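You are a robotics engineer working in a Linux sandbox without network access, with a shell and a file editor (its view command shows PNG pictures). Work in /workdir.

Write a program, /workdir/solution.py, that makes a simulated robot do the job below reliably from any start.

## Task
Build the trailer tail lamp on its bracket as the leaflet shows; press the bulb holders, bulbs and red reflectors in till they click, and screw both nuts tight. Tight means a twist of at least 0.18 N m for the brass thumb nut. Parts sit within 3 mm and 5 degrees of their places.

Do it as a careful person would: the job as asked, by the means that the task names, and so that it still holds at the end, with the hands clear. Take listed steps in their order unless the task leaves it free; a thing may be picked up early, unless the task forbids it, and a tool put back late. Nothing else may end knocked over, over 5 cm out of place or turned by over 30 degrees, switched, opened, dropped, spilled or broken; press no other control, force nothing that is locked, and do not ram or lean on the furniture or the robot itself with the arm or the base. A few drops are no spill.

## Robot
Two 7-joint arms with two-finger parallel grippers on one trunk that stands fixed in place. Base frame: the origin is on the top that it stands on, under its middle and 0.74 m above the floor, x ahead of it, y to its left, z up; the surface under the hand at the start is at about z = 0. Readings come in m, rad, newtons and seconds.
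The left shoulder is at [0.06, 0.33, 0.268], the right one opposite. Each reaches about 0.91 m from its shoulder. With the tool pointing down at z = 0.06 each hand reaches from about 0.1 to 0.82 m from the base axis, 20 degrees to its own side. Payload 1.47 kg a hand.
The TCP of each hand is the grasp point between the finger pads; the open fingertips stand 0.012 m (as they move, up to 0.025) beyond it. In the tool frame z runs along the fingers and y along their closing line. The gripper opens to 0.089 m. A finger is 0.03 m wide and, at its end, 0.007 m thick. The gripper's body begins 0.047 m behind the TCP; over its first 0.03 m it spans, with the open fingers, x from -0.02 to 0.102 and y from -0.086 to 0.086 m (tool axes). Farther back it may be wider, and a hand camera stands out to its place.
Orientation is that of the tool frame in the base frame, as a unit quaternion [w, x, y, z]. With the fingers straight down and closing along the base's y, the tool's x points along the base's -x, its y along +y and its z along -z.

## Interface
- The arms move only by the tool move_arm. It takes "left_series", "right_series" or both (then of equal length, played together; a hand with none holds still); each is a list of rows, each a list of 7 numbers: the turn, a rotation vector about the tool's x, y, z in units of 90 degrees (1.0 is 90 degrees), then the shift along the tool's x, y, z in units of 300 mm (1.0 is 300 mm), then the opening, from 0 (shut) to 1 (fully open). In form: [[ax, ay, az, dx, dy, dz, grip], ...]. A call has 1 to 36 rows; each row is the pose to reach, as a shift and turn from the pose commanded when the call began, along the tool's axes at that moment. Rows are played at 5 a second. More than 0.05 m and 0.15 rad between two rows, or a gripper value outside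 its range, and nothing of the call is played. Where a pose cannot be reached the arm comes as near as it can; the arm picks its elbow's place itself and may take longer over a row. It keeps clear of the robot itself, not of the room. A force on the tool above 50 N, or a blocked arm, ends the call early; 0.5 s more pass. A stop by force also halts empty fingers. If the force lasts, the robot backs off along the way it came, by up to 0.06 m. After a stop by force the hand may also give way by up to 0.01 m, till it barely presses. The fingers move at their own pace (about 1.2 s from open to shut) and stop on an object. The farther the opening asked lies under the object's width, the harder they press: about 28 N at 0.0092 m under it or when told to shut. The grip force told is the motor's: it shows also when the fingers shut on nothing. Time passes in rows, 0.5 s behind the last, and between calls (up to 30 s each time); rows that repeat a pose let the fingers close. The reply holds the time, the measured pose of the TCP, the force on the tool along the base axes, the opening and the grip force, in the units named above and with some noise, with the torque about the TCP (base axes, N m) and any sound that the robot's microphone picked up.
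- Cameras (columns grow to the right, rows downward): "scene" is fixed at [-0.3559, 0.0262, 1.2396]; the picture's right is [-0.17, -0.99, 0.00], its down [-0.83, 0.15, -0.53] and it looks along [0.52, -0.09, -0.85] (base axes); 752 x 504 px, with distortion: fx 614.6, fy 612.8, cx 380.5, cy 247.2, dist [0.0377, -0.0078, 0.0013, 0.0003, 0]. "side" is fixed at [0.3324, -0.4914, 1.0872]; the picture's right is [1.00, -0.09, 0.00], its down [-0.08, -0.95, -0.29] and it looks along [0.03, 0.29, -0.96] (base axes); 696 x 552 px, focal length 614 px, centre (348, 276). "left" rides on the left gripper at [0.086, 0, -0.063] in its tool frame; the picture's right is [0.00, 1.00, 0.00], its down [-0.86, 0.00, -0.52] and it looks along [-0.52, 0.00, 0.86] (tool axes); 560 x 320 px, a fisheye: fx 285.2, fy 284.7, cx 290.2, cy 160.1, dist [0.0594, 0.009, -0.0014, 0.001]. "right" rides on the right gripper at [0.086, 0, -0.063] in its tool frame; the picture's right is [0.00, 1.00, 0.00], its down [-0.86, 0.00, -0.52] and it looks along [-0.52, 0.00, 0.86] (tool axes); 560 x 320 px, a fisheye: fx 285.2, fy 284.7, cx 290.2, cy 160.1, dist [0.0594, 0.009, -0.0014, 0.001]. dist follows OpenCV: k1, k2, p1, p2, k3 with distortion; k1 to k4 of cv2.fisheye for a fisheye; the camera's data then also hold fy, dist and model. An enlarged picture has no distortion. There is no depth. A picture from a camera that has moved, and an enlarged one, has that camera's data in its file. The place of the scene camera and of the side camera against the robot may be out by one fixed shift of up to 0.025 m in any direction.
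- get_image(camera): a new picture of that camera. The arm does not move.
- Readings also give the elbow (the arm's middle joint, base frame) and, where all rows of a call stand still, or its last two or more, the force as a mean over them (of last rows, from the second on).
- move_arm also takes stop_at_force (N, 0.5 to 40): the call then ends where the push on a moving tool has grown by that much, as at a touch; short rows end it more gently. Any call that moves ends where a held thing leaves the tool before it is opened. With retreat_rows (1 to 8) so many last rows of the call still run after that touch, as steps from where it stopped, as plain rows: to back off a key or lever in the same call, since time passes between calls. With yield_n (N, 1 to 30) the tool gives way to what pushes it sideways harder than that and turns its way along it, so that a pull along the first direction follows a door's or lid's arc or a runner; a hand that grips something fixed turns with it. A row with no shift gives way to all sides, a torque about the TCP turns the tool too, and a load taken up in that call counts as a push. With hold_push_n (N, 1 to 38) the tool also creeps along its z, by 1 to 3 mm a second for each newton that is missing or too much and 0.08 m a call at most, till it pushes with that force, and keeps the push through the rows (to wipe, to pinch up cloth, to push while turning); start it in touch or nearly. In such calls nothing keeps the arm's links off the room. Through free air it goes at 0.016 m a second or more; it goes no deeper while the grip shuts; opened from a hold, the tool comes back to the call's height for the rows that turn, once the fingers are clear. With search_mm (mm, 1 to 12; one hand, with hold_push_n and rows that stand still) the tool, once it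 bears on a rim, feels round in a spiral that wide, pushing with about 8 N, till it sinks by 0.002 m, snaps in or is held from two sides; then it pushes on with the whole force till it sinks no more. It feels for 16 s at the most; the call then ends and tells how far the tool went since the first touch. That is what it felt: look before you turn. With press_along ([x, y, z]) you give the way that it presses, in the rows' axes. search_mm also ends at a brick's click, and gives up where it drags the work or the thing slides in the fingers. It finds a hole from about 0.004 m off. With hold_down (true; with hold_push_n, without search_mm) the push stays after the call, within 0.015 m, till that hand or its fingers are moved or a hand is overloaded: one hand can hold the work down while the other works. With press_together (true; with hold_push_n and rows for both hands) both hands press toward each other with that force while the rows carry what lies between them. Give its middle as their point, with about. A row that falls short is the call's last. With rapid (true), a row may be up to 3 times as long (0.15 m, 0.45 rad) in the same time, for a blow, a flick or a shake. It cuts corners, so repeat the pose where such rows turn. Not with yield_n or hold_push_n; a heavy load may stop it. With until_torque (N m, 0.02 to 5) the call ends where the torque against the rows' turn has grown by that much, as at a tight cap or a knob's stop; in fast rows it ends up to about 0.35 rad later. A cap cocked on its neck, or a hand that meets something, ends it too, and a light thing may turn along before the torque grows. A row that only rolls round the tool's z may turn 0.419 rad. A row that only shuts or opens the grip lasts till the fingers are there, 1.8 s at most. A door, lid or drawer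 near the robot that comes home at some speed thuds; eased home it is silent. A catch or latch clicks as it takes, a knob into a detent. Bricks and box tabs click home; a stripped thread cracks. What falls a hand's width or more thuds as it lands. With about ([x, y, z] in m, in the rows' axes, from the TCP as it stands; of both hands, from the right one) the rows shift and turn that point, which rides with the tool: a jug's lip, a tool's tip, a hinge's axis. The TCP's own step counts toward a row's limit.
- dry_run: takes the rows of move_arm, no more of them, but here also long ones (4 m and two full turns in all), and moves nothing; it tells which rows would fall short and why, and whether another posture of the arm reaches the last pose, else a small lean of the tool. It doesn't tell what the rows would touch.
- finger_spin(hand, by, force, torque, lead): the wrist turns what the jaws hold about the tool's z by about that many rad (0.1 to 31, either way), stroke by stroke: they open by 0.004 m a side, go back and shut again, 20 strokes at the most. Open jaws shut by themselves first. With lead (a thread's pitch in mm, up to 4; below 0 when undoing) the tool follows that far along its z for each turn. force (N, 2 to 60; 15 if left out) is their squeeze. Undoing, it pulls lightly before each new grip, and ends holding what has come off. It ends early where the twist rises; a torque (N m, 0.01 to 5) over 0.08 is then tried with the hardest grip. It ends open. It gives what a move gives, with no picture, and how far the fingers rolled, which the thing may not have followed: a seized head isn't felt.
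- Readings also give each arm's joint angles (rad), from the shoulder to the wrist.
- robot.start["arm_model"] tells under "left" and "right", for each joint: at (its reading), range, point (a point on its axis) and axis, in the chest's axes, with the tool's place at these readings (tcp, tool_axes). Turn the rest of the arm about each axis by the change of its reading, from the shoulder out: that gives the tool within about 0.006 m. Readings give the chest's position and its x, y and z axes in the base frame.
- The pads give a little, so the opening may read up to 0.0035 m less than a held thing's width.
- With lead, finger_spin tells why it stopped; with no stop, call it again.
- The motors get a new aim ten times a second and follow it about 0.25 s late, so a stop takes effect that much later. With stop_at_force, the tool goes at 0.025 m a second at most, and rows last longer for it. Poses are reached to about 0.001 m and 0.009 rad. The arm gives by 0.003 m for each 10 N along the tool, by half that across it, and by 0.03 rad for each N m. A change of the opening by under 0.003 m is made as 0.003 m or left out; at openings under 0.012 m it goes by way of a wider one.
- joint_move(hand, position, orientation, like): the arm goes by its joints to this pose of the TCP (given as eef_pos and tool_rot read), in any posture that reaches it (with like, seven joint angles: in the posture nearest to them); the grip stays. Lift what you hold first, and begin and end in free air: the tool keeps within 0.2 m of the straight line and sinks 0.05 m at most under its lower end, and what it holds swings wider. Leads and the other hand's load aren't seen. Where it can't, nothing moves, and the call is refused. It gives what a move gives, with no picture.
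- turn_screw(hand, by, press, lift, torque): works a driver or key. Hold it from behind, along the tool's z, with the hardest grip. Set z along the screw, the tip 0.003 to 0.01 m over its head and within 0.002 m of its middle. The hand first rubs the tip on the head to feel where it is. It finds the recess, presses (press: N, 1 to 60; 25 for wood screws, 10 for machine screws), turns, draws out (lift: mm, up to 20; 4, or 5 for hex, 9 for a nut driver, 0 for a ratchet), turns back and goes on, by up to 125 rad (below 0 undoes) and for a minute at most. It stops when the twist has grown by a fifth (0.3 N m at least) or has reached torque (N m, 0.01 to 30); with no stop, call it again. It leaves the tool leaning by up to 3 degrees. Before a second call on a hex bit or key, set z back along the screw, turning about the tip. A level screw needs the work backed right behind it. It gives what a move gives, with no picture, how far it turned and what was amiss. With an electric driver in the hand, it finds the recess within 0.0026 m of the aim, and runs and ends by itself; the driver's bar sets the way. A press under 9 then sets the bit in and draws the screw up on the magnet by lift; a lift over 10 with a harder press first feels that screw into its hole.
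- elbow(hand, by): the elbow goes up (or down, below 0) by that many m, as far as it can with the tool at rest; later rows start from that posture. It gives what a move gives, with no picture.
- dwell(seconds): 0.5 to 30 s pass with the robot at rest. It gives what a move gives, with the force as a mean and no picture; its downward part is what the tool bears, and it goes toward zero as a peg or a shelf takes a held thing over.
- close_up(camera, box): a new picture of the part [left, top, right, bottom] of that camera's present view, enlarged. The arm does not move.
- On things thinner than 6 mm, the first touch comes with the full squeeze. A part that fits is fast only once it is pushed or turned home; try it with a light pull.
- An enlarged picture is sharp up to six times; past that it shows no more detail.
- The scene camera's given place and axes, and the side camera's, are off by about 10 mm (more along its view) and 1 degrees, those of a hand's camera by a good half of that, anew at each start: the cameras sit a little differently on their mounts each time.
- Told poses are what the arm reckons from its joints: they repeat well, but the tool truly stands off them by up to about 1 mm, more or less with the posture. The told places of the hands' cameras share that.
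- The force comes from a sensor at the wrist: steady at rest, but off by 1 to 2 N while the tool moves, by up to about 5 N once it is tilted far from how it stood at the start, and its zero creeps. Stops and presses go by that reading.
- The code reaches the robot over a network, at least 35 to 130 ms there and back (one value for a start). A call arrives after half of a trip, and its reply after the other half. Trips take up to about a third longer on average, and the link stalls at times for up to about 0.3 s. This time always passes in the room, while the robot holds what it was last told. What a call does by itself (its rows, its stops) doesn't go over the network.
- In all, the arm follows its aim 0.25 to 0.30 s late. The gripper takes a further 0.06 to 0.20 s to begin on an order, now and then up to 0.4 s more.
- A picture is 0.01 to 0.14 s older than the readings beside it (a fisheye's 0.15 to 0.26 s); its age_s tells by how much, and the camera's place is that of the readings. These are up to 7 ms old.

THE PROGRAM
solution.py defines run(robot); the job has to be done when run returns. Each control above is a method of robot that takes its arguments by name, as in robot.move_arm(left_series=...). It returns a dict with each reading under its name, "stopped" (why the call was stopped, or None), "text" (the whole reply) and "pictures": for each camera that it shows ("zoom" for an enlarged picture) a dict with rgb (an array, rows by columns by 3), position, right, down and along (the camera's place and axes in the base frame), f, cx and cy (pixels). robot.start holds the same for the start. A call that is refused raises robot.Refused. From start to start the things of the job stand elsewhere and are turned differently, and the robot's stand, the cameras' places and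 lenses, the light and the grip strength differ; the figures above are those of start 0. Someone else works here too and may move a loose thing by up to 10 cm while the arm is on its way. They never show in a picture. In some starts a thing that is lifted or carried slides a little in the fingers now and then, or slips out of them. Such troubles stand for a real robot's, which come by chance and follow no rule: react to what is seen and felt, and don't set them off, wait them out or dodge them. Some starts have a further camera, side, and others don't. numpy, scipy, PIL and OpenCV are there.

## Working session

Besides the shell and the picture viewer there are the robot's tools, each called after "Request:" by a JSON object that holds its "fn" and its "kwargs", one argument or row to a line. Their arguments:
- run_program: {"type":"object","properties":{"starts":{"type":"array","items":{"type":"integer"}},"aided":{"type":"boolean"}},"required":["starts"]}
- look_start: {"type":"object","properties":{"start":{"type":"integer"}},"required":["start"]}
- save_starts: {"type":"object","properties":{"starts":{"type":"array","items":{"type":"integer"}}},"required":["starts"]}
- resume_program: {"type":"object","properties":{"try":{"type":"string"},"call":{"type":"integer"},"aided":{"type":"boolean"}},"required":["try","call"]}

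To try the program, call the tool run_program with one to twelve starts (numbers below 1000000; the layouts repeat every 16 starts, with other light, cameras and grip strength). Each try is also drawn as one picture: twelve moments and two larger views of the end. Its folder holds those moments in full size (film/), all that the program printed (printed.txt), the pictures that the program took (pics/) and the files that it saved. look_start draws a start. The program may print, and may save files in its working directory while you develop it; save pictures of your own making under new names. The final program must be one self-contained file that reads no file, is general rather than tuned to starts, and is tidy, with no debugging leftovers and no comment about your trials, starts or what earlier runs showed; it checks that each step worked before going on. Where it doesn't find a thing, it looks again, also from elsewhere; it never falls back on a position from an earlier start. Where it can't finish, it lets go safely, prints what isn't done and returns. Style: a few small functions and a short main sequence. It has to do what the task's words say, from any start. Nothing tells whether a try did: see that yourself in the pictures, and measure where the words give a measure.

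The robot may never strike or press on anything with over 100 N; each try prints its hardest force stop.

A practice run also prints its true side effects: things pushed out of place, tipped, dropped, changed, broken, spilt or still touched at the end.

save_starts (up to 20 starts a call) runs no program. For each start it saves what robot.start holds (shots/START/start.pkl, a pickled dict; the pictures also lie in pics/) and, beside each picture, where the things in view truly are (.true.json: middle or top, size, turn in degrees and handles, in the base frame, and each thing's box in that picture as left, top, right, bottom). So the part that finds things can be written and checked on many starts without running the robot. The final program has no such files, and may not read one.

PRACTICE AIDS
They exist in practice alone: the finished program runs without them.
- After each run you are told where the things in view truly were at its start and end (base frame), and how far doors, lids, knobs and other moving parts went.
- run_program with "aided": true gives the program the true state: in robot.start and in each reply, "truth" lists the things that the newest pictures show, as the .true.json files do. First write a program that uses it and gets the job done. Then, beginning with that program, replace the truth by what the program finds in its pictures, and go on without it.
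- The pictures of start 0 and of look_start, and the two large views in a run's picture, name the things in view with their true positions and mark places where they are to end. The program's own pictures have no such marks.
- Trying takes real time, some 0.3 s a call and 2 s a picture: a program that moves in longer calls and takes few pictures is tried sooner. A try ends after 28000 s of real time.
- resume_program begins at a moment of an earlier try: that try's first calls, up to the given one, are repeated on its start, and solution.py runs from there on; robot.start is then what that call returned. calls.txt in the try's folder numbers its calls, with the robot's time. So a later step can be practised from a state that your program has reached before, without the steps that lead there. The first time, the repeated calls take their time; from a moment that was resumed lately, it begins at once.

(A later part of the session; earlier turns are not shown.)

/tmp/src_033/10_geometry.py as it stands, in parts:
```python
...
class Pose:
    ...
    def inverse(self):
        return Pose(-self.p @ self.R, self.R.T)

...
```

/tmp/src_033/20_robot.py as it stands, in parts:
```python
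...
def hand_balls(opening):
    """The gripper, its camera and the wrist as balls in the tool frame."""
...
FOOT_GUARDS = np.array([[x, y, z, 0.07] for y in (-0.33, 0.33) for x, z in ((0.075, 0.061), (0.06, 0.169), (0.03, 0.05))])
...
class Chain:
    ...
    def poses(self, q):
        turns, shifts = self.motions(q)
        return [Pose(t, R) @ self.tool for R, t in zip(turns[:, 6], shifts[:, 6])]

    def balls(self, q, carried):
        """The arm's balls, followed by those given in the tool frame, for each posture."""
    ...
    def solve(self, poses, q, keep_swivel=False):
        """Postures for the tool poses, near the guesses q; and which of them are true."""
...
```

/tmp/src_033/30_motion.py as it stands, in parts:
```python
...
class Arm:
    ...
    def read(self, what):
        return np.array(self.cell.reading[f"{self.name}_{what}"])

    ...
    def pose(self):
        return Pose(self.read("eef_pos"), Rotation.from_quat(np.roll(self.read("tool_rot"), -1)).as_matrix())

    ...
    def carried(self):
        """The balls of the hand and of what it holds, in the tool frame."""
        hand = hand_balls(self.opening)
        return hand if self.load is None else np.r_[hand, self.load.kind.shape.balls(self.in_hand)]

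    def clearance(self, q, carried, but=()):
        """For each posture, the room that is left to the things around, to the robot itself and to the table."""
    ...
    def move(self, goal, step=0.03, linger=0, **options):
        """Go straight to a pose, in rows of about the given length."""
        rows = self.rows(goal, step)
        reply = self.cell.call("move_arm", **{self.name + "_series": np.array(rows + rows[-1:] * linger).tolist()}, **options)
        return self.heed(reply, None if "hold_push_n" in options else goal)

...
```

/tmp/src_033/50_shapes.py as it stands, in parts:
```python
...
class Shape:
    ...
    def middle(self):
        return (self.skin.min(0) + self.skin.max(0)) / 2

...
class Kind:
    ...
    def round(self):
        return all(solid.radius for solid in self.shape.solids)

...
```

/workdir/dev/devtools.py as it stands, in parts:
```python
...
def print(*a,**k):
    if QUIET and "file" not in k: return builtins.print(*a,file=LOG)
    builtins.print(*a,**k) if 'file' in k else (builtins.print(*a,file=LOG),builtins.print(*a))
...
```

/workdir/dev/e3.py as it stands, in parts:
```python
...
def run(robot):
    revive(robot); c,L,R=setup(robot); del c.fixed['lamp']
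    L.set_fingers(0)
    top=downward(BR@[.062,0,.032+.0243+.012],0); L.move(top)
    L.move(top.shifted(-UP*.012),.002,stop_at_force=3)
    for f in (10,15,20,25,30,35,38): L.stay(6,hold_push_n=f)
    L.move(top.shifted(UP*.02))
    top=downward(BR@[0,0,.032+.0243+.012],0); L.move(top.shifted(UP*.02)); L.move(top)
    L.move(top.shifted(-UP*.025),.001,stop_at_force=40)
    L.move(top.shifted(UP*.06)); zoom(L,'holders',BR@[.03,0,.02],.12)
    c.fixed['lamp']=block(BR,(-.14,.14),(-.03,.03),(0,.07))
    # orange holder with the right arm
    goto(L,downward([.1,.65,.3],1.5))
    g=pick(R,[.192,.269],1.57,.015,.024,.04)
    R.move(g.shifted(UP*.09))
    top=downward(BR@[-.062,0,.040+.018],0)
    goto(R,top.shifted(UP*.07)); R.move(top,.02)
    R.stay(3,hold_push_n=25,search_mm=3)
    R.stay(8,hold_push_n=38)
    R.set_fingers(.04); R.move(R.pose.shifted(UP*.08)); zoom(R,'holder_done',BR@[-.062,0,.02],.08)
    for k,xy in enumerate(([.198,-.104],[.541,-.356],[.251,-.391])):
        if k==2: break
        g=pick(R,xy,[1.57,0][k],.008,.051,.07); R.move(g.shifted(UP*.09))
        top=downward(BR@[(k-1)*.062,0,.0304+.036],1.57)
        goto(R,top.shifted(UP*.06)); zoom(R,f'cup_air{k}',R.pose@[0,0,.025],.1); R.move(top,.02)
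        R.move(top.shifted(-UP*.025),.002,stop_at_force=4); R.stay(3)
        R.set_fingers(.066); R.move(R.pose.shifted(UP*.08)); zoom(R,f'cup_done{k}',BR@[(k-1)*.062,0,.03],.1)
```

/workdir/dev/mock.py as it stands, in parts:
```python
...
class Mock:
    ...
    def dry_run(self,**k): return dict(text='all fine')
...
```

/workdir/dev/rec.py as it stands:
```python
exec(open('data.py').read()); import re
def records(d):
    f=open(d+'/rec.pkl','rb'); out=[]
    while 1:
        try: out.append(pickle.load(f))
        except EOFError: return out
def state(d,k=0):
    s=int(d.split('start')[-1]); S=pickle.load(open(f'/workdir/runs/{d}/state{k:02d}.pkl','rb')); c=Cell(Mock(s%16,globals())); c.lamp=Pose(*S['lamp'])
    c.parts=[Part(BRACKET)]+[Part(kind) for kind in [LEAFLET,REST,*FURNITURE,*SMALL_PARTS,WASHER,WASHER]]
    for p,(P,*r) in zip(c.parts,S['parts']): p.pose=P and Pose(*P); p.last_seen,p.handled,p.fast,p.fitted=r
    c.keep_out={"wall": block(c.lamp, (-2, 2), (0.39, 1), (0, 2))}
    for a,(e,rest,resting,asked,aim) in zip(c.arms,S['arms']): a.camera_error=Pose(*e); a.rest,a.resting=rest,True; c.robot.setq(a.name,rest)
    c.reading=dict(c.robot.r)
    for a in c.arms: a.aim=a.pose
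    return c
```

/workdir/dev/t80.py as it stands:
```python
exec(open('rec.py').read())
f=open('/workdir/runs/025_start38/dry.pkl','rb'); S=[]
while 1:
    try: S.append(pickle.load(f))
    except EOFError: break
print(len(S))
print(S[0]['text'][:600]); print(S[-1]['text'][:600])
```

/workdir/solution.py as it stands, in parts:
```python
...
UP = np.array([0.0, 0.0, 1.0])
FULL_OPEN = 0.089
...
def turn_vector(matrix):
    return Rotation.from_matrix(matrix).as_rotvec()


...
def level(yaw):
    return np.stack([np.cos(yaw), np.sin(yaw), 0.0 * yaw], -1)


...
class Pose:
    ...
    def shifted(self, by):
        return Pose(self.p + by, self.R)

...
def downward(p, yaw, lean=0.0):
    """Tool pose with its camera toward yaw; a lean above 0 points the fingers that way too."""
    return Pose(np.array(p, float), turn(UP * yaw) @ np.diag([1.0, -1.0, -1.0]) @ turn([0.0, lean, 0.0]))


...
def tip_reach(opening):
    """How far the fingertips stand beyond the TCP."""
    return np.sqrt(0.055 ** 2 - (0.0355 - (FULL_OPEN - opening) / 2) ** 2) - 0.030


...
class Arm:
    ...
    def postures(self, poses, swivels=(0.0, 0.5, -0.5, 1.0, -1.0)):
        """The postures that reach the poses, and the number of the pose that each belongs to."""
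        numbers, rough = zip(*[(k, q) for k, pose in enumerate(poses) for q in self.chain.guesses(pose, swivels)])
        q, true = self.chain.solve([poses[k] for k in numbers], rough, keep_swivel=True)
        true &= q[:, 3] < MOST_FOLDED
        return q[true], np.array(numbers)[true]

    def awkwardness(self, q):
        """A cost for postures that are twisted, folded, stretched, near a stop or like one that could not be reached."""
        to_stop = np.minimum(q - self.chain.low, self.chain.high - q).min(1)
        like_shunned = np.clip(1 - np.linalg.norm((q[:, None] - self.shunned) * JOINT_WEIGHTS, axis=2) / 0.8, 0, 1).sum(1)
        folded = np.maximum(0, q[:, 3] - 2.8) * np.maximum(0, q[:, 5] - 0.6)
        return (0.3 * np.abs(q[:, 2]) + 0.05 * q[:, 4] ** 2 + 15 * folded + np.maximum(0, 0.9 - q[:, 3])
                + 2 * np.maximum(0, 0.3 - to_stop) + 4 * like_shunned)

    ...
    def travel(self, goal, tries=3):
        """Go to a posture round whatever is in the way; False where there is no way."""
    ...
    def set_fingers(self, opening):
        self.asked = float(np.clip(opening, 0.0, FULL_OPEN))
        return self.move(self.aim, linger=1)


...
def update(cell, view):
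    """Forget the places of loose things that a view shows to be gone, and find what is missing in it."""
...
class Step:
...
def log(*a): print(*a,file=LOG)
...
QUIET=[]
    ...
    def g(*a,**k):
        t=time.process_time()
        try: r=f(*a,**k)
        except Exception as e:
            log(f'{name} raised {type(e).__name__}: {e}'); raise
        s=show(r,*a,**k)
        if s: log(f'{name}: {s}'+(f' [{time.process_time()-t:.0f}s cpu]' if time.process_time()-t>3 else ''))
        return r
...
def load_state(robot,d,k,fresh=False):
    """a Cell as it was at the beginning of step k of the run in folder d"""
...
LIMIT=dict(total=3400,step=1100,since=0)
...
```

```bash
cd /workdir/dev; export OMP_NUM_THREADS=1 OPENBLAS_NUM_THREADS=1; cat t57.py t58.py; cat >> t80.py <<'E'
for s in S:
    m=re.search(r'\(row (\d+): ([^;]*);',s['text']); k=int(m.group(1)) if m else 37
    x=s['line'][min(k,36)-1][0][0]-s['line'][19][0][0]
    print(s['arm'][0],s['tag'],'%.2f %.2f'%(s['yaw'],s['lean']),'first bad row',k,'dx %.0f'%(x*1000),(m.group(2)[:30] if m else ''),np.round(s['q'],1) if k>2 else '') if k>2 else None
E
timeout 100 python3 t80.py | tail -n +4 | cut -c1-130
```

```text
exec(open('rec.py').read()); import collections,sys
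f=open(f'/workdir/runs/{sys.argv[1]}/dry.pkl','rb'); T=collections.defaultdict(list)
while 1:
    try: r=pickle.load(f)
    except EOFError: break
    m=re.search(r'row (\d+): (.*?);',r['text']); xs=np.r_[40,np.linspace(36,-32,35)]
    k={'the arm would meet the other arm':'o',"the arm would meet the robot's body":'b','the arm is stretched':'s'}.get(m[2],'j') if m else ' '
    T[(r['arm'],r['tag'],round(r['other'][0],1),round(r['lean'],2))].append(f"{r['yaw']:.2f}:{(xs[int(m[1])-2] if int(m[1])>1 else 99) if m else -40:3.0f}{k}")
for k,v in T.items(): print(k,' '.join(v))
exec(open('t56.py').read().split("print('things own")[0])
peg=np.array([.1535,-.370,.008]); a=c.arms[1]; print(a.chain.low,a.chain.high)
def tool(yaw,lean): 
    t=downward([0,0,0],yaw,lean); return t.shifted(peg+UP*(.002+.015*abs(np.sin(lean)))-t.R[:,2]*tip_reach(.04))
rng=np.random.default_rng(0)
for yaw,lean in [(-.39,-.2),(-.39,-.3),(-.13,-.3),(-.13,-.4),(0,-.4),(0,-.5),(.1,-.5),(np.pi-.13,.3),(np.pi,.4)]:
    t=tool(yaw,lean); g=rng.uniform(a.chain.low+.1,a.chain.high-.1,(600,7)); g[:,3]=rng.uniform(2.3,3,600); g[:,2]=np.round(g[:,2]*4)/4
    q,ok=a.chain.solve([t]*len(g),g); q=q[ok]
    if not len(q): print(yaw,lean,'none'); continue
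    T=terms(a,q,hand_balls(.049),[part]); m=T[:,1:4].min(1); print('--',round(yaw,2),lean,len(q))
    seen=set()
    for b in np.argsort(-m.round(3)+.001*np.abs(q[:,2])):
        key=tuple(q[b].round(0))
        if key not in seen and len(seen)<3: seen.add(key); print((T[b,:4]*1000).round(),q[b].round(2))
f=open('/workdir/runs/025_start38/dry.pkl','rb'); r=pickle.load(f); print(r['q'],r['text'])
r fold -0.39 -0.30 first bad row 25 dx -10 the arm would meet the robot's [-1.  -0.5  0.5  2.8 -2.8 -0.9  2.4]
r fold -0.13 -0.30 first bad row 23 dx -6 the arm would meet the robot's [-1.  -0.5  0.5  2.8 -2.8 -0.9  2.4]
r fold 0.13 -0.30 first bad row 20 dx 0 the arm would meet the robot's [-1.  -0.5  0.5  2.8 -2.8 -0.9  2.4]
r fold 0.39 -0.30 first bad row 17 dx 6 the arm would meet the robot's [-1.  -0.5  0.5  2.8 -2.8 -0.9  2.4]
r fold -0.39 0.00 first bad row 7 dx 26 the arm would meet the robot's [-1.  -0.5  0.5  2.8 -2.8 -0.9  2.4]
r fold -0.13 0.00 first bad row 6 dx 28 the arm would meet the robot's [-1.  -0.5  0.5  2.8 -2.8 -0.9  2.4]
r fold 0.13 0.00 first bad row 7 dx 26 the arm would meet the robot's [-1.  -0.5  0.5  2.8 -2.8 -0.9  2.4]
r fold 0.39 0.00 first bad row 9 dx 22 the arm would meet the robot's [-1.  -0.5  0.5  2.8 -2.8 -0.9  2.4]
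r fold 0.39 0.15 first bad row 4 dx 32 the arm would meet the robot's [-1.  -0.5  0.5  2.8 -2.8 -0.9  2.4]
r fold 0.66 -0.30 first bad row 12 dx 16 the arm would meet the robot's [-1.  -0.5  0.5  2.8 -2.8 -0.9  1.4]
r fold 1.96 0.00 first bad row 5 dx 30 the arm would meet the robot's [-0.8 -0.5  0.4  2.7 -2.9 -0.8  0.5]
r fold 1.70 0.15 first bad row 5 dx 30 the arm would meet the robot's [-0.8 -0.5  0.4  2.7 -2.9 -0.8  0.5]
r fold 1.96 0.15 first bad row 11 dx 18 the arm would meet the robot's [-0.8 -0.5  0.4  2.7 -2.9 -0.8  0.5]
r fold 1.70 0.30 first bad row 13 dx 14 the arm would meet the robot's [-0.8 -0.5  0.4  2.7 -2.9 -0.8  0.5]
r fold 1.96 0.30 first bad row 15 dx 10 the arm would meet the robot's [-0.8 -0.5  0.4  2.7 -2.9 -0.8  0.5]
r fold 2.22 0.30 first bad row 6 dx 28 the arm would meet the robot's [-0.8 -0.5  0.4  2.7 -2.9 -0.8  0.5]
r fold 3.80 0.30 first bad row 11 dx 18 the arm would meet the robot's [-1.  -0.5  0.5  2.8 -2.8 -0.9 -1.8]
r fold 4.85 -0.30 first bad row 15 dx 10 the arm would meet the robot's [-1.  -0.5  0.5  2.8 -2.8 -0.9 -2.8]
r fold 5.11 -0.30 first bad row 18 dx 4 the arm would meet the robot's [-1.  -0.5  0.5  2.8 -2.8 -0.9 -2.8]
r fold 5.37 -0.30 first bad row 23 dx -6 the arm would meet the robot's [-1.  -0.5  0.5  2.8 -2.8 -0.9 -2.8]
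r fold 5.63 -0.30 first bad row 17 dx 6 joint 5, 7 at its end (1 is at [-1.  -0.5  0.5  2.8 -2.8 -0.9 -2.8]
r fold 4.85 -0.15 first bad row 5 dx 30 the arm would meet the robot's [-1.  -0.5  0.5  2.8 -2.8 -0.9 -2.8]
r fold 5.11 -0.15 first bad row 17 dx 6 the arm would meet the robot's [-1.  -0.5  0.5  2.8 -2.8 -0.9 -2.8]
r fold 5.37 -0.15 first bad row 15 dx 10 the arm would meet the robot's [-1.  -0.5  0.5  2.8 -2.8 -0.9 -2.8]
r fold 5.63 -0.15 first bad row 15 dx 10 the arm would meet the robot's [-1.  -0.5  0.5  2.8 -2.8 -0.9 -2.8]
r fold 5.11 0.00 first bad row 8 dx 24 the arm would meet the robot's [-1.  -0.5  0.5  2.8 -2.8 -0.9 -2.8]
r fold 5.37 0.00 first bad row 9 dx 22 the arm would meet the robot's [-1.  -0.5  0.5  2.8 -2.8 -0.9 -2.8]
r fold 5.63 0.00 first bad row 6 dx 28 the arm would meet the robot's [-1.  -0.5  0.5  2.8 -2.8 -0.9 -2.8]
```

```bash
cd /workdir/dev; export OMP_NUM_THREADS=1 OPENBLAS_NUM_THREADS=1; cat t56.py | head -30; cat > t81.py <<'E'
exec(open('rec.py').read())
c=state('033_start118',19); 
for d in ('033_start118','033_start113'):
  for r in records('/workdir/runs/'+d):
    if "robot's body" in r['text'] or 'other arm' in r['text']:
        a=c.arms[r['hand']=='right']; q,w=r['after'][r['hand']]; q=np.array(q); P=a.chain.poses(q[None])[0]
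        B=a.chain.balls(q[None],hand_balls(w))[0]; D=np.linalg.norm(B[5:,None,:3]-FOOT_GUARDS[:,:3],axis=-1)-B[5:,None,3]-FOOT_GUARDS[:,3]
        i,j=np.unravel_index(D.argmin(),D.shape)
        H=B[10:]; big=H[:,3]>.02; E=np.linalg.norm(H[big][:,None,:3]-B[:4,:3],axis=-1)-H[big][:,None,3]-B[:4,3]
        print(d[-3:],r['n'],P.p.round(3),'yaw %.2f'%P.yaw,'z',P.R[:,2].round(2),q.round(2),'guard %.1f'%(D.min()*1e3),(P.inverse()@B[5+i,:3]).round(3),j,'self %.1f'%(E.min()*1e3),np.unravel_index(E.argmin(),E.shape),re.search(r'short by [^)]*',r['text'])[0])
E
timeout 200 python3 t81.py | cut -c1-250
```

```text
exec(open('rec.py').read())
c=state('023_start70',17)
for st in STEPS[17:19]:
    p=[p for p in c.parts if p.kind is st.kind and not p.fitted][0]; p.pose,p.fitted=st.seat(c.lamp),True
part=[p for p in c.parts if p.kind is REFLECTOR and not p.fitted][0]; st=STEPS[19]; print(st.seat(c.lamp).p,[a.rest for a in c.arms])
part.pose=upright([.45,-.1,0])
targets=REFLECTOR.alike(st.seat(c.lamp).shifted(UP*st.play),96)
def terms(self,q,carried,but):
    balls=self.chain.balls(q,carried); other=self.other.chain.balls(self.other.rest[None],hand_balls(FULL_OPEN))[0]; big,own=balls[0,:,3]>.02,balls[0,:,3]>.003
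    return np.c_[gap(balls,[*self.cell.blocks(but)]),gap(balls[:,2:],self.cell.own),ball_gap(balls[:,5:][:,own[5:]],FOOT_GUARDS)+.002,ball_gap(balls[:,10:][:,big[10:]],balls[:,:4])-.005,
      ball_gap(balls[:,5:][:,own[5:]],np.array([[*self.other.chain.shoulder,.143]]))+.002,ball_gap(balls[:,big],other[other[:,3]>.02])-.051]
print('things own foot self shoulder other')
for cost,hold in list(holds(REFLECTOR.grip,[floor_under(REFLECTOR,part.pose),upright([0,0,-REFLECTOR.grip.lowest])]))[::2]:
    sl=slant(targets[0]@hold)
    if sl>1.2: continue
    for a in c.arms:
        tools=[t@h for t in targets for h in(hold,hold.spun(np.pi))]; hand=hand_balls(.049)
        q,k=a.postures(tools)
        if not len(q): continue
        T=terms(a,q,hand,[part]); m=np.minimum(T[:,0]*3,T[:,1:].min(1)); b=np.argmax(m)
        if m[b]>-.008: print(a.name,round(cost,2),round(sl,2),hold.p[0].round(3),(T[b]*1000).round(),'back',(-tools[k[b]].R[:2,2]).round(2),'cam',tools[k[b]].R[:2,0].round(2),q[b].round(1))
118 886 [ 0.157 -0.371  0.068] yaw -0.39 z [-0.36  0.15 -0.92] [ 0.95  0.44 -1.53  2.73 -2.7  -0.85  2.49] guard 1.5 [-0.012 -0.024  0.02 ] 0 self 35.1 (np.int64(2), np.int64(0)) short by 0.009 m and 0.0 rad
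118 935 [ 0.151 -0.416  0.104] yaw -0.33 z [-0.43  0.01 -0.9 ] [-1.84  0.61  1.69  2.71  2.5  -1.14 -2.36] guard 17.6 [-0.012 -0.023  0.02 ] 0 self 27.7 (np.int64(2), np.int64(1)) short by 0.019 m and 0.07 rad
118 937 [ 0.151 -0.416  0.104] yaw -0.33 z [-0.43  0.01 -0.9 ] [-1.84  0.61  1.69  2.71  2.5  -1.14 -2.36] guard 17.6 [-0.012 -0.023  0.02 ] 0 self 27.7 (np.int64(2), np.int64(1)) short by 0.01 m and 0.0 rad
118 938 [ 0.151 -0.416  0.104] yaw -0.33 z [-0.43  0.01 -0.9 ] [-1.84  0.61  1.69  2.71  2.5  -1.14 -2.36] guard 17.6 [-0.012 -0.023  0.02 ] 0 self 27.7 (np.int64(2), np.int64(1)) short by 0.01 m and 0.0 rad
118 939 [ 0.151 -0.416  0.104] yaw -0.33 z [-0.43  0.01 -0.9 ] [-1.84  0.61  1.69  2.71  2.5  -1.14 -2.36] guard 17.6 [-0.012 -0.023  0.02 ] 0 self 27.7 (np.int64(2), np.int64(1)) short by 0.01 m and 0.0 rad
118 940 [ 0.151 -0.416  0.104] yaw -0.33 z [-0.43  0.01 -0.9 ] [-1.84  0.61  1.69  2.71  2.5  -1.14 -2.36] guard 17.6 [-0.012 -0.023  0.02 ] 0 self 27.7 (np.int64(2), np.int64(1)) short by 0.01 m and 0.0 rad
113 670 [-0.055 -0.362  0.1  ] yaw 3.10 z [ 0.42  0.3  -0.86] [ 2.33  0.74  1.54  2.64  2.51 -1.2  -1.79] guard 8.1 [-0.011  0.026  0.02 ] 2 self 39.8 (np.int64(2), np.int64(1)) short by 0.004 m and 0.087 rad
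113 1011 [ 0.157 -0.372  0.067] yaw -0.40 z [-0.35  0.15 -0.92] [ 0.94  0.41 -1.52  2.73 -2.72 -0.84  2.53] guard 1.5 [-0.012 -0.024  0.02 ] 0 self 35.0 (np.int64(2), np.int64(0)) short by 0.009 m and 0.0 rad
113 1084 [ 0.157 -0.372  0.066] yaw -0.39 z [-0.35  0.15 -0.92] [ 0.92  0.41 -1.51  2.73 -2.72 -0.83  2.52] guard 1.8 [-0.011 -0.023  0.02 ] 0 self 36.1 (np.int64(2), np.int64(0)) short by 0.007 m and 0.0 rad
113 1147 [ 0.166 -0.371  0.057] yaw 0.00 z [-0.39  0.   -0.92] [ 1.05  0.47 -1.43  2.7  -2.72 -0.8   2.33] guard 3.3 [-0.011 -0.023  0.02 ] 0 self 48.4 (np.int64(2), np.int64(0)) short by 0.009 m and 0.0 rad
113 1192 [ 0.098 -0.496  0.215] yaw -0.50 z [-0.33  0.2  -0.92] [-2.7   0.66  2.04  2.48  2.6  -1.48 -2.89] guard 69.9 [-0.012 -0.023  0.02 ] 1 self 55.1 (np.int64(3), np.int64(1)) short by 0.02 m and 0.017 rad
113 1196 [ 0.099 -0.497  0.215] yaw -0.50 z [-0.33  0.2  -0.92] [-2.7   0.66  2.04  2.47  2.6  -1.48 -2.9 ] guard 70.9 [-0.012 -0.023  0.02 ] 1 self 55.8 (np.int64(3), np.int64(1)) short by 0.028 m and 0.017 rad
113 1200 [ 0.099 -0.497  0.215] yaw -0.50 z [-0.33  0.2  -0.92] [-2.7   0.66  2.04  2.47  2.6  -1.48 -2.9 ] guard 70.9 [-0.012 -0.023  0.02 ] 1 self 55.8 (np.int64(3), np.int64(1)) short by 0.028 m and 0.017 rad
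113 1248 [ 0.157 -0.372  0.067] yaw -0.39 z [-0.36  0.14 -0.92] [ 0.93  0.41 -1.5   2.72 -2.73 -0.84  2.53] guard 2.1 [-0.012 -0.023  0.02 ] 0 self 35.8 (np.int64(2), np.int64(0)) short by 0.009 m and 0.0 rad
113 1318 [ 0.164 -0.374  0.092] yaw -0.52 z [-0.33  0.19 -0.92] [-1.81  1.19  1.79  2.8   2.31 -1.33 -1.74] guard 10.3 [-0.011  0.023  0.02 ] 0 self 22.8 (np.int64(2), np.int64(1)) short by 0.01 m and 0.0 rad
113 1319 [ 0.164 -0.374  0.092] yaw -0.52 z [-0.33  0.19 -0.92] [-1.81  1.19  1.79  2.8   2.31 -1.33 -1.74] guard 10.3 [-0.011  0.023  0.02 ] 0 self 22.8 (np.int64(2), np.int64(1)) short by 0.01 m and 0.0 rad
113 1320 [ 0.164 -0.374  0.092] yaw -0.52 z [-0.33  0.19 -0.92] [-1.81  1.19  1.79  2.8   2.31 -1.33 -1.74] guard 10.3 [-0.011  0.023  0.02 ] 0 self 22.8 (np.int64(2), np.int64(1)) short by 0.01 m and 0.0 rad
113 1321 [ 0.164 -0.374  0.092] yaw -0.52 z [-0.33  0.19 -0.92] [-1.81  1.19  1.79  2.8   2.31 -1.33 -1.74] guard 10.3 [-0.011  0.023  0.02 ] 0 self 22.8 (np.int64(2), np.int64(1)) short by 0.01 m and 0.0 rad
```

```bash
cd /workdir/dev; cat t36.py; echo ------; cat t37.py; echo ------; cat t38.py; sed -n '/^REFLECTOR/,+6p' ../src/50_shapes.py; grep -n "class Grip" -A22 ../src/50_shapes.py
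```

```text
exec(open('rec.py').read())
f=open('../runs/022_start38/dry.pkl','rb'); D=[]
while 1:
    try: D.append(pickle.load(f))
    except EOFError: break
own=robot_blocks()[4:7]; out=[]; import collections; why=collections.Counter()
for d in D:
    m=re.search(r'\(row (\d+): ([^;]*);',d['text']); why[m and m[2]]+=1
    if not m or int(m[1])<3: continue
    k=int(m[1])-1; P=Pose((d['line'][k][0]+d['line'][k-1][0])/2,d['line'][k][1]); hb=hand_balls(d['opening']); B=P@hb[:,:3]
    G=own[1].distance(B)-hb[:,3]; i=G.argmin(); pl=(own[0].distance(B)-hb[:,3]).min(); loc=unit((own[1].pose.p-P.p)*[1,1,0])@P.R
    out.append(f"{d['arm'][0]} {m[2][-10:]} b{i+11} d{G[i]*1000:3.0f} z{B[i,2]*1000:3.0f} plate{pl*1000:.0f} w{d['opening']*1000:.0f}/{d['asked']*1000:.0f} r{np.hypot(P.p[0]-.06,P.p[1]+.33)*1000:.0f} tz{P.p[2]*1000:.0f} s{slant(P):.1f} {loc.round(1)}"+(f" j4 {d['q'][3]:.1f}" if d['arm']=='right' else ''))
print(len(D),why); L=sorted(o for o in out if o[0]=='l'); print('\n'.join(L[::2]))
------
exec(open('rec.py').read())
from scipy.optimize import least_squares
f=open('../runs/022_start38/dry.pkl','rb'); D=[]
while 1:
    try: D.append(pickle.load(f))
    except EOFError: break
c=Cell(Mock(6,globals())); S=[]
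for d in D:
    m=re.search(r'\(row (\d+): ([^;]*);',d['text'])
    if not m or int(m[1])<3 or 'meet' not in m[2]: continue
    k=int(m[1])-1; P=Pose((d['line'][k][0]+d['line'][k-1][0])/2,d['line'][k][1]); a=c.arms[d['arm']=='right']
    q,ok=a.chain.solve([P],[d['q']]); hb=hand_balls(d['opening'])
    S.append(dict(arm=d['arm'],body='body' in m[2],P=P,w=d['opening'],asked=d['asked'],B=np.c_[P@hb[:,:3]-[.06,-.33,0],hb[:,3]],q=q[0],ok=ok[0]))
pickle.dump([{**s,'P':(s['P'].p,s['P'].R)} for s in S],open('dry_samples.pkl','wb'))
if __name__=='__main__':
  L=[s for s in S if s['arm']=='left' and s['body']]; B=np.array([s['B'] for s in L])
  def dist(x,B): return np.stack([np.linalg.norm(B[...,:3]-[x[4],0,x[2*i]],axis=-1)-B[...,3]-x[2*i+1] for i in range(2)],-1)
  r=least_squares(lambda x:dist(x,B).min((1,2)),[.06,.08,.15,.07,0],loss='soft_l1',f_scale=.002); print(r.x,np.percentile(r.fun*1000,[0,5,25,50,75,95,100]).round(1))
  G=dist(r.x,B); import collections; by=collections.defaultdict(list)
  for s,g in zip(L,G): i,j=np.unravel_index(g.argmin(),g.shape); by[i+11,j].append(round(g.min()*1000))
  for k in sorted(by): print(k,sorted(by[k]))
  print('right arm'); by=collections.defaultdict(list)
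  for s in S:
    if s['arm']=='right':
        g=dist(r.x,s['B']); i,j=np.unravel_index(g.argmin(),g.shape); by[int(i+11),int(j),'flip' if abs(s['q'][4])>1.7 else 'norm'].append((round(g.min()*1000),float(s['q'][3].round(2))))
  for k in sorted(by): print(k,sorted(by[k]))
------
exec(open('rec.py').read())
from scipy.optimize import least_squares
S=pickle.load(open('dry_samples.pkl','rb')); L=[s for s in S if s['body'] and (s['arm']=='left' or s['q'][3]<3.0 and abs(s['q'][4])<1.7)]; B=np.array([s['B'] for s in L])
def dist(x,B): return np.stack([np.linalg.norm(B[...,:3]-[x[4+i],x[6],x[2*i]],axis=-1)-B[...,3]-x[2*i+1] for i in range(2)],-1)
r=least_squares(lambda x:dist(x,B).min((1,2)),[.06,.08,.15,.07,0,0,0],loss='soft_l1',f_scale=.002); print(len(L),r.x,np.percentile(r.fun*1000,[0,5,25,50,75,95,100]).round(1))
chest=np.array([0,0,.2678]); rows=[]
for n,m,q,w,b in pickle.load(open('bound.pkl','rb')):
    if not b or q[3]>3.0: continue
    A=Chain(m[n],chest).balls(q[None],hand_balls(w))[0][11:]
    for y in(-.33,.33):
        R=A-[.06,y,0,0]; g=dist(r.x,R); i,j=np.unravel_index(g.argmin(),g.shape)
        if g.min()<.06: rows.append((round(np.degrees(np.arctan2(R[i,1],R[i,0]))),'L' if y>0 else 'R',int(i+11),int(j),round(g.min()*1000)))
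print(' '.join(f'{a}{s}:b{i}/{j}={g}' for a,s,i,j,g in sorted(rows)))
REFLECTOR = Kind("reflector", reflector_shape(), grip=Grip(40, (0, 12), 1.4))


188:class Grip:
189-    """How wide a part is along a frame's y, between which heights, and how low the fingers may reach: at its seat, and ever."""
190-
191-    def __init__(self, width, band, lowest=0, ever=-1000, frame=upright([0, 0, 0])):
192-        self.width, self.band, self.lowest, self.ever, self.frame = width * MM, np.array(band) * MM, lowest * MM, ever * MM, frame
193-
194-
195-def by_its_ends(length):
196-    return Grip(length, (-6, 6), frame=Pose(UP * length / 2 * MM, turn([np.pi / 2, 0, 0])))
197-
198-
199-@dataclass(eq=False)
200-class Kind:
201-    """A sort of thing: its shape, the turns that make it look different, how it is gripped and how it is laid out."""
202-    name: str
203-    shape: Shape
204-    yaws: tuple = (0.0,)
205-    grip: Grip = None
206-    spare_grip: Grip = None
207-    stance: Pose = field(default_factory=lambda: upright([0, 0, 0]))
208-    tilts: tuple = (np.pi / 2,)  # at which it can lie
209-
210-    @property
```

```bash
cd /workdir/dev; cat mk.sh; cat e18.py; cat > e19.py <<'E'
QUIET.append(1)
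def dry(a,poses,opening):
    rows=[[*(turn_vector(a.aim.R.T@g.R)/(np.pi/2)),*((g.p-a.aim.p)@a.aim.R/.3),opening/FULL_OPEN] for g in poses]
    try: return a.cell.robot.dry_run(**{a.name+'_series':np.array(rows).tolist()})['text']
    except a.cell.robot.Refused as e: return 'REFUSED '+str(e)
def run(robot):
    LIMIT.update(total=90000,step=90000)
    c=load_state(robot,'033_start118',0,fresh=True); F=open('dry.pkl','wb'); peg=np.array([.154,-.370,0]); L,R=c.arms; rng=np.random.default_rng(0)
    def tool(yaw,lean,z,w):
        t=downward([0,0,0],yaw,lean); return t.shifted(peg+UP*z-t.R[:,2]*tip_reach(w))
    def goto(a,t,want):
        q,_=a.postures([t]); q=q[[want(x) for x in q]]; q=q[np.argsort(a.awkwardness(q))]
        for x in q[:4]:
            try:
                if a.travel(x,3): return True
            except Trouble as e: log(e)
        log('cannot go'); return False
    out=level(-.4)
    for sw in (-1,1):
      for yaw0,leans,ws in ((-.4,(-.65,-.1),(.04,.049,.016,0)),(-.4+1.3,(-.3,.3),(.04,.016)),(-.4-1.3,(-.3,.3),(.04,.016))):
        if sw==1 and yaw0!=-.4: continue
        if not goto(R,tool(yaw0,-.25*(yaw0==-.4),.1,.04).shifted(out*.04),lambda x:abs(x[4])>2 and x[2]*sw>0): continue
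        log('at',R.joints)
        for w in ws:
            R.set_fingers(w)
            for k in range(70 if sw<0 and yaw0==-.4 else 25):
                yaw=yaw0+rng.uniform(-.6,.6); lean=rng.uniform(*leans); z=rng.uniform(.008,.08)
                t=tool(yaw,lean,z,w); line=[t.shifted(out*.04+UP*.02)]+[t.shifted(out*x) for x in np.linspace(.03,-.021,35)]
                pickle.dump(dict(arm='right',q=R.joints,w=w,opening=R.opening,yaw=yaw,lean=lean,z=z,line=[(p.p,p.R) for p in line],text=dry(R,line,w)),F); F.flush()
E
./mk.sh dev/e19.py; wc -l ../solution.py
```

```text
#!/bin/bash
# mk.sh exp.py : library + dev tools + experiment -> solution.py
cd /workdir; cat src/[0-8]*.py dev/devtools.py "$@" > solution.py; python3 -m py_compile solution.py
_trace('push_clear',lambda r,*a:'pushed')
1966 ../solution.py
```

Request:
{"fn": "run_program", "kwargs": {
  "starts": [118]
}}

```text
start 118: the program ran to its end; ended at 32 s after 40 calls; force stops 0; side effects: none; picture: runs/034_start118/film.png
truly, at the start (base frame, m): blue lamp gasket middle [0.238, -0.023, 0.014], turned 1.0 degrees; black lamp cover middle [0.117, -0.449, 0.017], turned 2.0 degrees; chrome reflector cup middle [0.299, -0.198, 0.013], turned -103.0 degrees; orange lamp lens middle [0.31, -0.399, 0.019], turned 67.0 degrees; chrome reflector cup middle [0.067, -0.667, 0.013], turned 67.0 degrees; red lamp lens middle [-0.013, -0.228, 0.019], turned -156.0 degrees; chrome reflector cup middle [0.302, -0.649, 0.013], turned 15.0 degrees; white lamp lens middle [0.082, -0.576, 0.019], turned -90.0 degrees; nylon washer middle [0.111, 0.105, 0.02], turned -94.0 degrees; nylon washer middle [0.108, 0.056, 0.02], turned -94.0 degrees; orange bulb holder middle [0.233,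 0.082, 0.014], turned 115.0 degrees; orange lamp bulb middle [0.098, -0.109, 0.01], turned 113.0 degrees; red bulb holder middle [0.4, 0.142, 0.014], turned 7.0 degrees; red lamp bulb middle [-0.015, -0.131, 0.009], turned 157.0 degrees; white bulb holder middle [0.054, -0.111, 0.014], turned -13.0 degrees; white lamp bulb middle [0.16, -0.267, 0.013], turned 27.0 degrees
truly, at the end (base frame, m): blue lamp gasket middle [0.238, -0.023, 0.014], turned 1.0 degrees; black lamp cover middle [0.117, -0.449, 0.017], turned 2.0 degrees; chrome reflector cup middle [0.299, -0.198, 0.013], turned -103.0 degrees; orange lamp lens middle [0.31, -0.399, 0.019], turned 67.0 degrees; chrome reflector cup middle [0.067, -0.667, 0.013], turned 67.0 degrees; red lamp lens middle [-0.013, -0.228, 0.019], turned -156.0 degrees; chrome reflector cup middle [0.302, -0.649, 0.013], turned 15.0 degrees; white lamp lens middle [0.082, -0.576, 0.019], turned -90.0 degrees; nylon washer middle [0.111, 0.105, 0.02], turned -94.0 degrees; nylon washer middle [0.108, 0.056, 0.02], turned -94.0 degrees; orange bulb holder middle [0.233, 0.082, 0.014], turned 115.0 degrees; orange lamp bulb middle [0.098, -0.109, 0.01], turned 113.0 degrees; red bulb holder middle [0.4, 0.142, 0.014], turned 7.0 degrees; red lamp bulb middle [-0.015, -0.131, 0.009], turned 157.0 degrees; white bulb holder middle [0.054, -0.111, 0.014], turned -13.0 degrees; white lamp bulb middle [0.16, -0.267, 0.013], turned 27.0 degrees
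```

```bash
cd /workdir/runs/034_start118; cut -c1-200 log.txt | tail -42; ls -la dry.pkl
```

```text
cannot go
  [3] joint_move REFUSED it found no way there; nothing moved {'position': [0.525, -0.48, 0.647], 'like': [0.031, -0.57, -0.311, 2.068, 1.339, 0.399, 1.292]}
  [4] joint_move REFUSED it found no way there; nothing moved {'position': [0.467, -0.407, 0.714], 'like': [-0.237, -0.534, -0.154, 1.682, 0.67, 1.051, 0.647]}
  [5] 8s joint r  p[0.4149,-0.4304,0.6976] F[0.0,0.3,-0.2] w0.089 
  [6] 10s joint r  p[0.4675,-0.4079,0.7136] F[-0.3,0.1,-0.1] w0.089 
  [7] 11s joint r  p[0.5022,-0.4291,0.7085] F[-0.3,0.0,0.3] w0.089 
  [8] 12s joint r  p[0.5251,-0.4793,0.6464] F[-0.5,0.1,-0.1] w0.089 
  [9] 13s joint r  p[0.5236,-0.5212,0.5165] F[-0.5,0.3,-0.1] w0.089 
  [10] 14s joint r  p[0.473,-0.5175,0.3468] F[0.2,0.8,-0.3] w0.089 
  [11] 16s joint r  p[0.3563,-0.4642,0.1967] F[-0.1,-0.2,0.0] w0.089 
  [12] joint_move REFUSED it found no way there; nothing moved {'position': [0.191, -0.386, 0.124], 'like': [0.565, -0.643, -0.625, 2.838, 2.679, -0.904, 2.582]}
  [13] 17s joint r  p[0.2774,-0.4255,0.1481] F[0.0,-0.3,0.0] w0.089 
  [14] joint_move REFUSED it found no way there; nothing moved {'position': [0.191, -0.386, 0.124], 'like': [0.565, -0.643, -0.625, 2.838, 2.679, -0.904, 2.582]}
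  [15] 18s move_ r  p[0.2028,-0.3913,0.1274] F[0.0,0.1,0.2] w0.089 right hand out of reach,approached as far as the arm can: row 4 (row 4: the arm would meet the robot's body; short by 0.014 m and 0.0
  [16] joint_move REFUSED it found no way there; nothing moved {'position': [0.191, -0.386, 0.124], 'like': [0.565, -0.643, -0.625, 2.838, 2.679, -0.904, 2.582]}
  [17] 19s move_ r  p[0.2032,-0.3913,0.1276] F[0.2,-0.1,-0.2] w0.089 right hand out of reach,approached as far as the arm can: row 1 (row 1: the arm would meet the robot's body; short by 0.014 m and 0
  [18] joint_move REFUSED it found no way there; nothing moved {'position': [0.191, -0.386, 0.124], 'like': [0.565, -0.643, -0.625, 2.838, 2.679, -0.904, 2.582]}
  [19] 20s move_ r  p[0.2031,-0.3913,0.1276] F[-0.1,-0.1,0.1] w0.089 right hand out of reach,approached as far as the arm can: row 1 (row 1: the arm would meet the robot's body; short by 0.014 m and 0
cannot go
  [20] 22s joint r  p[0.2235,-0.4862,0.1647] F[0.3,0.0,-0.1] w0.089 
  [21] joint_move REFUSED it found no way there; nothing moved {'position': [0.191, -0.386, 0.124], 'like': [0.565, -0.643, -0.625, 2.838, 2.679, -0.904, -1.101]}
  [22] 24s joint r  p[0.2139,-0.4318,0.1415] F[0.2,-0.1,-0.2] w0.089 
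  [23] joint_move REFUSED it found no way there; nothing moved {'position': [0.191, -0.386, 0.124], 'like': [0.565, -0.643, -0.625, 2.838, 2.679, -0.904, -1.101]}
  [24] 26s joint r  p[0.2038,-0.4075,0.1316] F[0.0,-0.1,-0.2] w0.089 
  [25] joint_move REFUSED it found no way there; nothing moved {'position': [0.191, -0.386, 0.124], 'like': [0.565, -0.643, -0.625, 2.838, 2.679, -0.904, -1.101]}
  [26] joint_move REFUSED it found no way there; nothing moved {'position': [0.198, -0.396, 0.128], 'like': [0.529, -0.656, -0.626, 2.825, 2.653, -0.902, -0.77]}
  [27] 27s joint r  p[0.201,-0.4018,0.13] F[0.1,-0.1,0.1] w0.089 
  [28] joint_move REFUSED it found no way there; nothing moved {'position': [0.198, -0.396, 0.128], 'like': [0.529, -0.656, -0.626, 2.825, 2.653, -0.902, -0.77]}
  [29] 28s move_ r  p[0.1973,-0.3961,0.1273] F[0.1,-0.2,0.0] w0.089 
  [30] joint_move REFUSED it found no way there; nothing moved {'position': [0.194, -0.391, 0.126], 'like': [0.547, -0.649, -0.626, 2.831, 2.666, -0.903, -0.936]}
  [31] 30s move_ r  p[0.1951,-0.3922,0.1261] F[0.0,-0.4,-0.1] w0.089 
  [32] 30s move_ r  p[0.1949,-0.3923,0.1261] F[0.1,0.0,0.0] w0.089 right hand out of reach,approached as far as the arm can: row 1 (row 1: the arm would meet the robot's body; short by 0.003 m and 0.0
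  [33] joint_move REFUSED it found no way there; nothing moved {'position': [0.191, -0.386, 0.124], 'like': [0.565, -0.643, -0.625, 2.838, 2.679, -0.904, -1.101]}
  [34] joint_move REFUSED it found no way there; nothing moved {'position': [0.186, -0.391, 0.132], 'like': [0.844, -0.889, -0.756, 2.88, 2.489, -1.088, -0.69]}
  [35] joint_move REFUSED it found no way there; nothing moved {'position': [0.189, -0.393, 0.13], 'like': [0.984, -1.013, -0.822, 2.902, 2.394, -1.18, -0.485]}
  [36] 31s move_ r  p[0.1949,-0.3922,0.1261] F[0.2,0.0,-0.1] w0.089 right hand out of reach,approached as far as the arm can: row 1 (row 1: the arm would meet the robot's body; short by 0.007 m and 0.
  [37] joint_move REFUSED it found no way there; nothing moved {'position': [0.191, -0.386, 0.124], 'like': [0.565, -0.643, -0.625, 2.838, 2.679, -0.904, -1.101]}
  [38] joint_move REFUSED it found no way there; nothing moved {'position': [0.186, -0.391, 0.132], 'like': [0.844, -0.889, -0.756, 2.88, 2.489, -1.088, -0.69]}
  [39] joint_move REFUSED it found no way there; nothing moved {'position': [0.189, -0.393, 0.13], 'like': [0.984, -1.013, -0.822, 2.902, 2.394, -1.18, -0.485]}
  [40] 32s move_ r  p[0.1949,-0.3922,0.1261] F[0.0,0.0,-0.1] w0.089 right hand out of reach,approached as far as the arm can: row 1 (row 1: the arm would meet the robot's body; short by 0.007 m and 0.
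cannot go
cannot go
-rw-r--r-- 1 agent agent 0 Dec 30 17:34 dry.pkl
```

```bash
cd /workdir/dev; python3 - <<'E'
s=open('e19.py').read()
s=s.replace("""        if not goto(R,tool(yaw0,-.25*(yaw0==-.4),.1,.04).shifted(out*.04),lambda x:abs(x[4])>2 and x[2]*sw>0): continue
""","""        R.set_fingers(.04)
        if not any(goto(R,tool(yaw0,-.3*(yaw0==-.4),.08,.04).shifted(out*d),lambda x:abs(x[4])>2 and x[2]*sw>.9) for d in (.05,.075)): continue
""")
s=s.replace("c=load_state(robot,'033_start118',0,fresh=True);","c=load_state(robot,'033_start118',0,fresh=True); c.parts=[p for p in c.parts if not p.pose or np.linalg.norm(p.middle[:2]-[.2,-.39])>.2 or np.ptp((p.pose@p.kind.shape.skin)[:,2])>.06];")
s=s.replace("        if not len(q)","        if not len(q)").replace("q,_=a.postures([t]); q=q[[want(x) for x in q]]; q=q[np.argsort(a.awkwardness(q))]","q,_=a.postures([t]); q=q[np.array([want(x) for x in q],bool)]\n        if not len(q): log('none'); return False\n        q=q[np.argsort(a.awkwardness(q))]; log(q,a.clearance(q,a.carried()))")
open('e19.py','w').write(s)
E
./mk.sh dev/e19.py; export OMP_NUM_THREADS=1 OPENBLAS_NUM_THREADS=1; cat > t82.py <<'E'
exec(open('rec.py').read())
c=state('033_start118',0); R=c.arms[1]; peg=np.array([.154,-.370,0]); out=level(-.4)
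def tool(yaw,lean,z,w):
    t=downward([0,0,0],yaw,lean); return t.shifted(peg+UP*z-t.R[:,2]*tip_reach(w))
for yaw0 in (-.4,.9,-1.7):
  for d in (.05,.075):
    q,_=R.postures([tool(yaw0,-.3*(yaw0==-.4),.08,.04).shifted(out*d)]); print(yaw0,d); print(np.c_[q,R.clearance(q,hand_balls(.04))*1000].round(2))
print([(str(p),p.middle.round(2)) for p in c.parts if p.pose and np.linalg.norm(p.middle[:2]-[.2,-.39])<.2])
E
timeout 100 python3 t82.py
```

```text
-0.4 0.05Traceback (most recent call last):
  File "/workdir/dev/t82.py", line 7, in <module>
    q,_=R.postures([tool(yaw0,-.3*(yaw0==-.4),.08,.04).shifted(out*d)]); print(yaw0,d); print(np.c_[q,R.clearance(q,hand_balls(.04))*1000].round(2))
                                                                                                      ~~~~~~~~~~~^^^^^^^^^^^^^^^^^^^
  File "/workdir/src/30_motion.py", line 71, in clearance
    big, own = balls[0, :, 3] > 0.02, balls[0, :, 3] > 0.003
               ~~~~~^^^^^^^^^
IndexError: index 0 is out of bounds for axis 0 with size 0
```

```bash
cd /workdir/dev; export OMP_NUM_THREADS=1 OPENBLAS_NUM_THREADS=1; cat > t82.py <<'E'
exec(open('rec.py').read())
np.set_printoptions(suppress=True,linewidth=200)
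c=state('033_start118',0); R=c.arms[1]; peg=np.array([.154,-.370,0]); out=level(-.4)
print(R.chain.low,R.chain.high); print(R.chain.points.round(3))
def tool(yaw,lean,z,w):
    t=downward([0,0,0],yaw,lean); return t.shifted(peg+UP*z-t.R[:,2]*tip_reach(w))
for yaw0,lean in ((-.4,-.39),(-.4,-.2),(.9,0)):
  for d,z in ((0,.015),(.015,.08),(.03,.08),(.05,.08)):
    t=tool(yaw0,lean,z,.04).shifted(out*d)
    g=[[0.4-1.25*s*0,-.1,1.25*s,2.75,np.pi,-.6,2.5] for s in (-1.2,-1,-.7,-.4,0.01,.4,.7,1,1.2)]
    q,ok=R.chain.solve([t]*len(g),g,keep_swivel=True); print(yaw0,lean,d,z,len(R.postures([t])[0])); q=q[ok]
    if len(q): print(np.c_[q,R.clearance(q,hand_balls(.04))[:,1]*1000].round(2))
E
timeout 100 python3 t82.py
```

```text
[-3.0543 -2.0246 -3.0543 -0.0524 -3.0543 -1.6581 -3.0543] [3.0543 2.0595 3.0543 3.1591 3.0543 3.1067 3.0543]
[[ 0.06  -0.33   0.268]
 [ 0.06  -0.33   0.268]
 [-0.073 -0.183  0.484]
 [-0.036 -0.198  0.517]
 [ 0.258 -0.366  0.611]
 [ 0.258 -0.366  0.611]
 [ 0.322 -0.407  0.514]]
-0.4 -0.39 0 0.015 4
[[ 0.84  0.86 -1.5   2.79 -2.27 -0.99  1.98 17.55]
 [ 0.67  0.46 -1.25  2.72 -2.63 -0.75  2.45 17.55]
 [ 0.38  0.28 -0.88  2.69 -2.87 -0.69  2.78 17.55]
 [-1.18  0.28  0.88  2.69  2.87 -0.69 -2.78 17.55]
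 [-1.48  0.46  1.25  2.72  2.62 -0.75 -2.45 17.55]
 [-1.64  0.86  1.5   2.79  2.26 -0.99 -1.98 17.55]]
-0.4 -0.39 0.015 0.08 0
-0.4 -0.39 0.03 0.08 0
[[ 0.96  0.3  -1.5   2.58 -2.86 -0.95  2.74 36.19]
 [-1.76  0.3   1.5   2.58  2.86 -0.95 -2.74 36.2 ]]
-0.4 -0.39 0.05 0.08 5
[[ 0.88  0.5  -1.5   2.53 -2.69 -1.03  2.51 54.92]
 [ 0.73  0.26 -1.25  2.51 -2.91 -0.96  2.81 56.61]
 [-1.54  0.26  1.25  2.51  2.91 -0.96 -2.81 56.62]
 [-1.68  0.5   1.5   2.53  2.69 -1.03 -2.51 54.93]]
-0.4 -0.2 0 0.015 2
[[ 0.93 -0.12 -1.25  2.84  2.97 -0.55 -2.89 -1.03]
 [-1.73 -0.12  1.25  2.84 -2.97 -0.55  2.89 -1.03]]
-0.4 -0.2 0.015 0.08 2
[[ 0.68 -0.41 -0.88  2.78  2.8  -0.87 -2.61  6.07]
 [-1.48 -0.42  0.88  2.78 -2.8  -0.87  2.61  6.09]]
-0.4 -0.2 0.03 0.08 2
[[ 0.62 -0.31 -0.88  2.72  2.88 -0.84 -2.75 19.14]
 [-1.43 -0.31  0.88  2.72 -2.88 -0.84  2.75 19.16]]
-0.4 -0.2 0.05 0.08 0
[[ 0.56 -0.19 -0.88  2.64  2.98 -0.83 -2.91 37.42]
 [-1.36 -0.19  0.88  2.64 -2.98 -0.83  2.91 37.43]]
0.9 0 0 0.015 0
[[  0.36  -0.38  -0.5    3.04   2.74  -0.48   2.5  -37.43]
 [ -1.17  -0.39   0.5    3.04  -2.74  -0.48   1.18 -37.43]]
0.9 0 0.015 0.08 0
[[  1.19  -1.23  -0.88   3.05   2.29  -1.29  -2.92 -24.7 ]
 [  0.41  -0.64  -0.5    2.93   2.74  -0.82   2.52 -16.97]
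 [ -1.21  -0.64   0.5    2.93  -2.74  -0.82   1.16 -16.97]
 [ -2.    -1.23   0.88   3.05  -2.29  -1.29   0.31 -24.7 ]]
0.9 0 0.03 0.08 2
[[ 0.35 -0.54 -0.5   2.88  2.78 -0.78  2.41 -2.78]
 [-1.15 -0.54  0.5   2.88 -2.78 -0.78  1.27 -2.78]
 [-1.85 -1.    0.88  2.98 -2.33 -1.11  0.53 -9.61]]
0.9 0 0.05 0.08 2
[[ 0.91 -0.76 -0.88  2.88  2.43 -0.95  2.9  11.19]
 [ 0.28 -0.43 -0.5   2.81  2.84 -0.74  2.29 16.53]
 [-1.09 -0.43  0.5   2.81 -2.84 -0.74  1.39 16.53]
 [-1.71 -0.76  0.88  2.88 -2.43 -0.95  0.77 11.19]]
```

```bash
cd /workdir/dev; python3 - <<'E'
s=open('e19.py').read()
a=s.index("    for sw in (-1,1):")
s=s[:a]+'''    R.set_fingers(.04)
    for sw in (-1,1):
        if not any(goto(R,tool(-.4,-.39,.08,.04).shifted(out*d),lambda x:abs(x[4])>2 and x[2]*sw>.9) for d in (.05,.06,.04)): continue
        R.move(tool(-.4,-.39,.08,.04).shifted(out*.03))
        log('at',R.joints)
        for w in (.04,.049,.016,0):
            R.set_fingers(w)
            for k in range(90 if sw<0 else 25):
                yaw=-.4+rng.uniform(-.7,.7); lean=rng.uniform(-.75,-.15); z=rng.uniform(.008,.08)
                t=tool(yaw,lean,z,w); line=[t.shifted(out*.04+UP*.02)]+[t.shifted(out*x) for x in np.linspace(.026,-.025,35)]
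                pickle.dump(dict(arm='right',q=R.joints,w=w,opening=R.opening,yaw=yaw,lean=lean,z=z,line=[(p.p,p.R) for p in line],text=dry(R,line,w)),F); F.flush()
        R.set_fingers(.04); R.move(tool(-.4,-.39,.1,.04).shifted(out*.06))
'''
open('e19.py','w').write(s)
E
./mk.sh dev/e19.py
```

```text
(no output)
```

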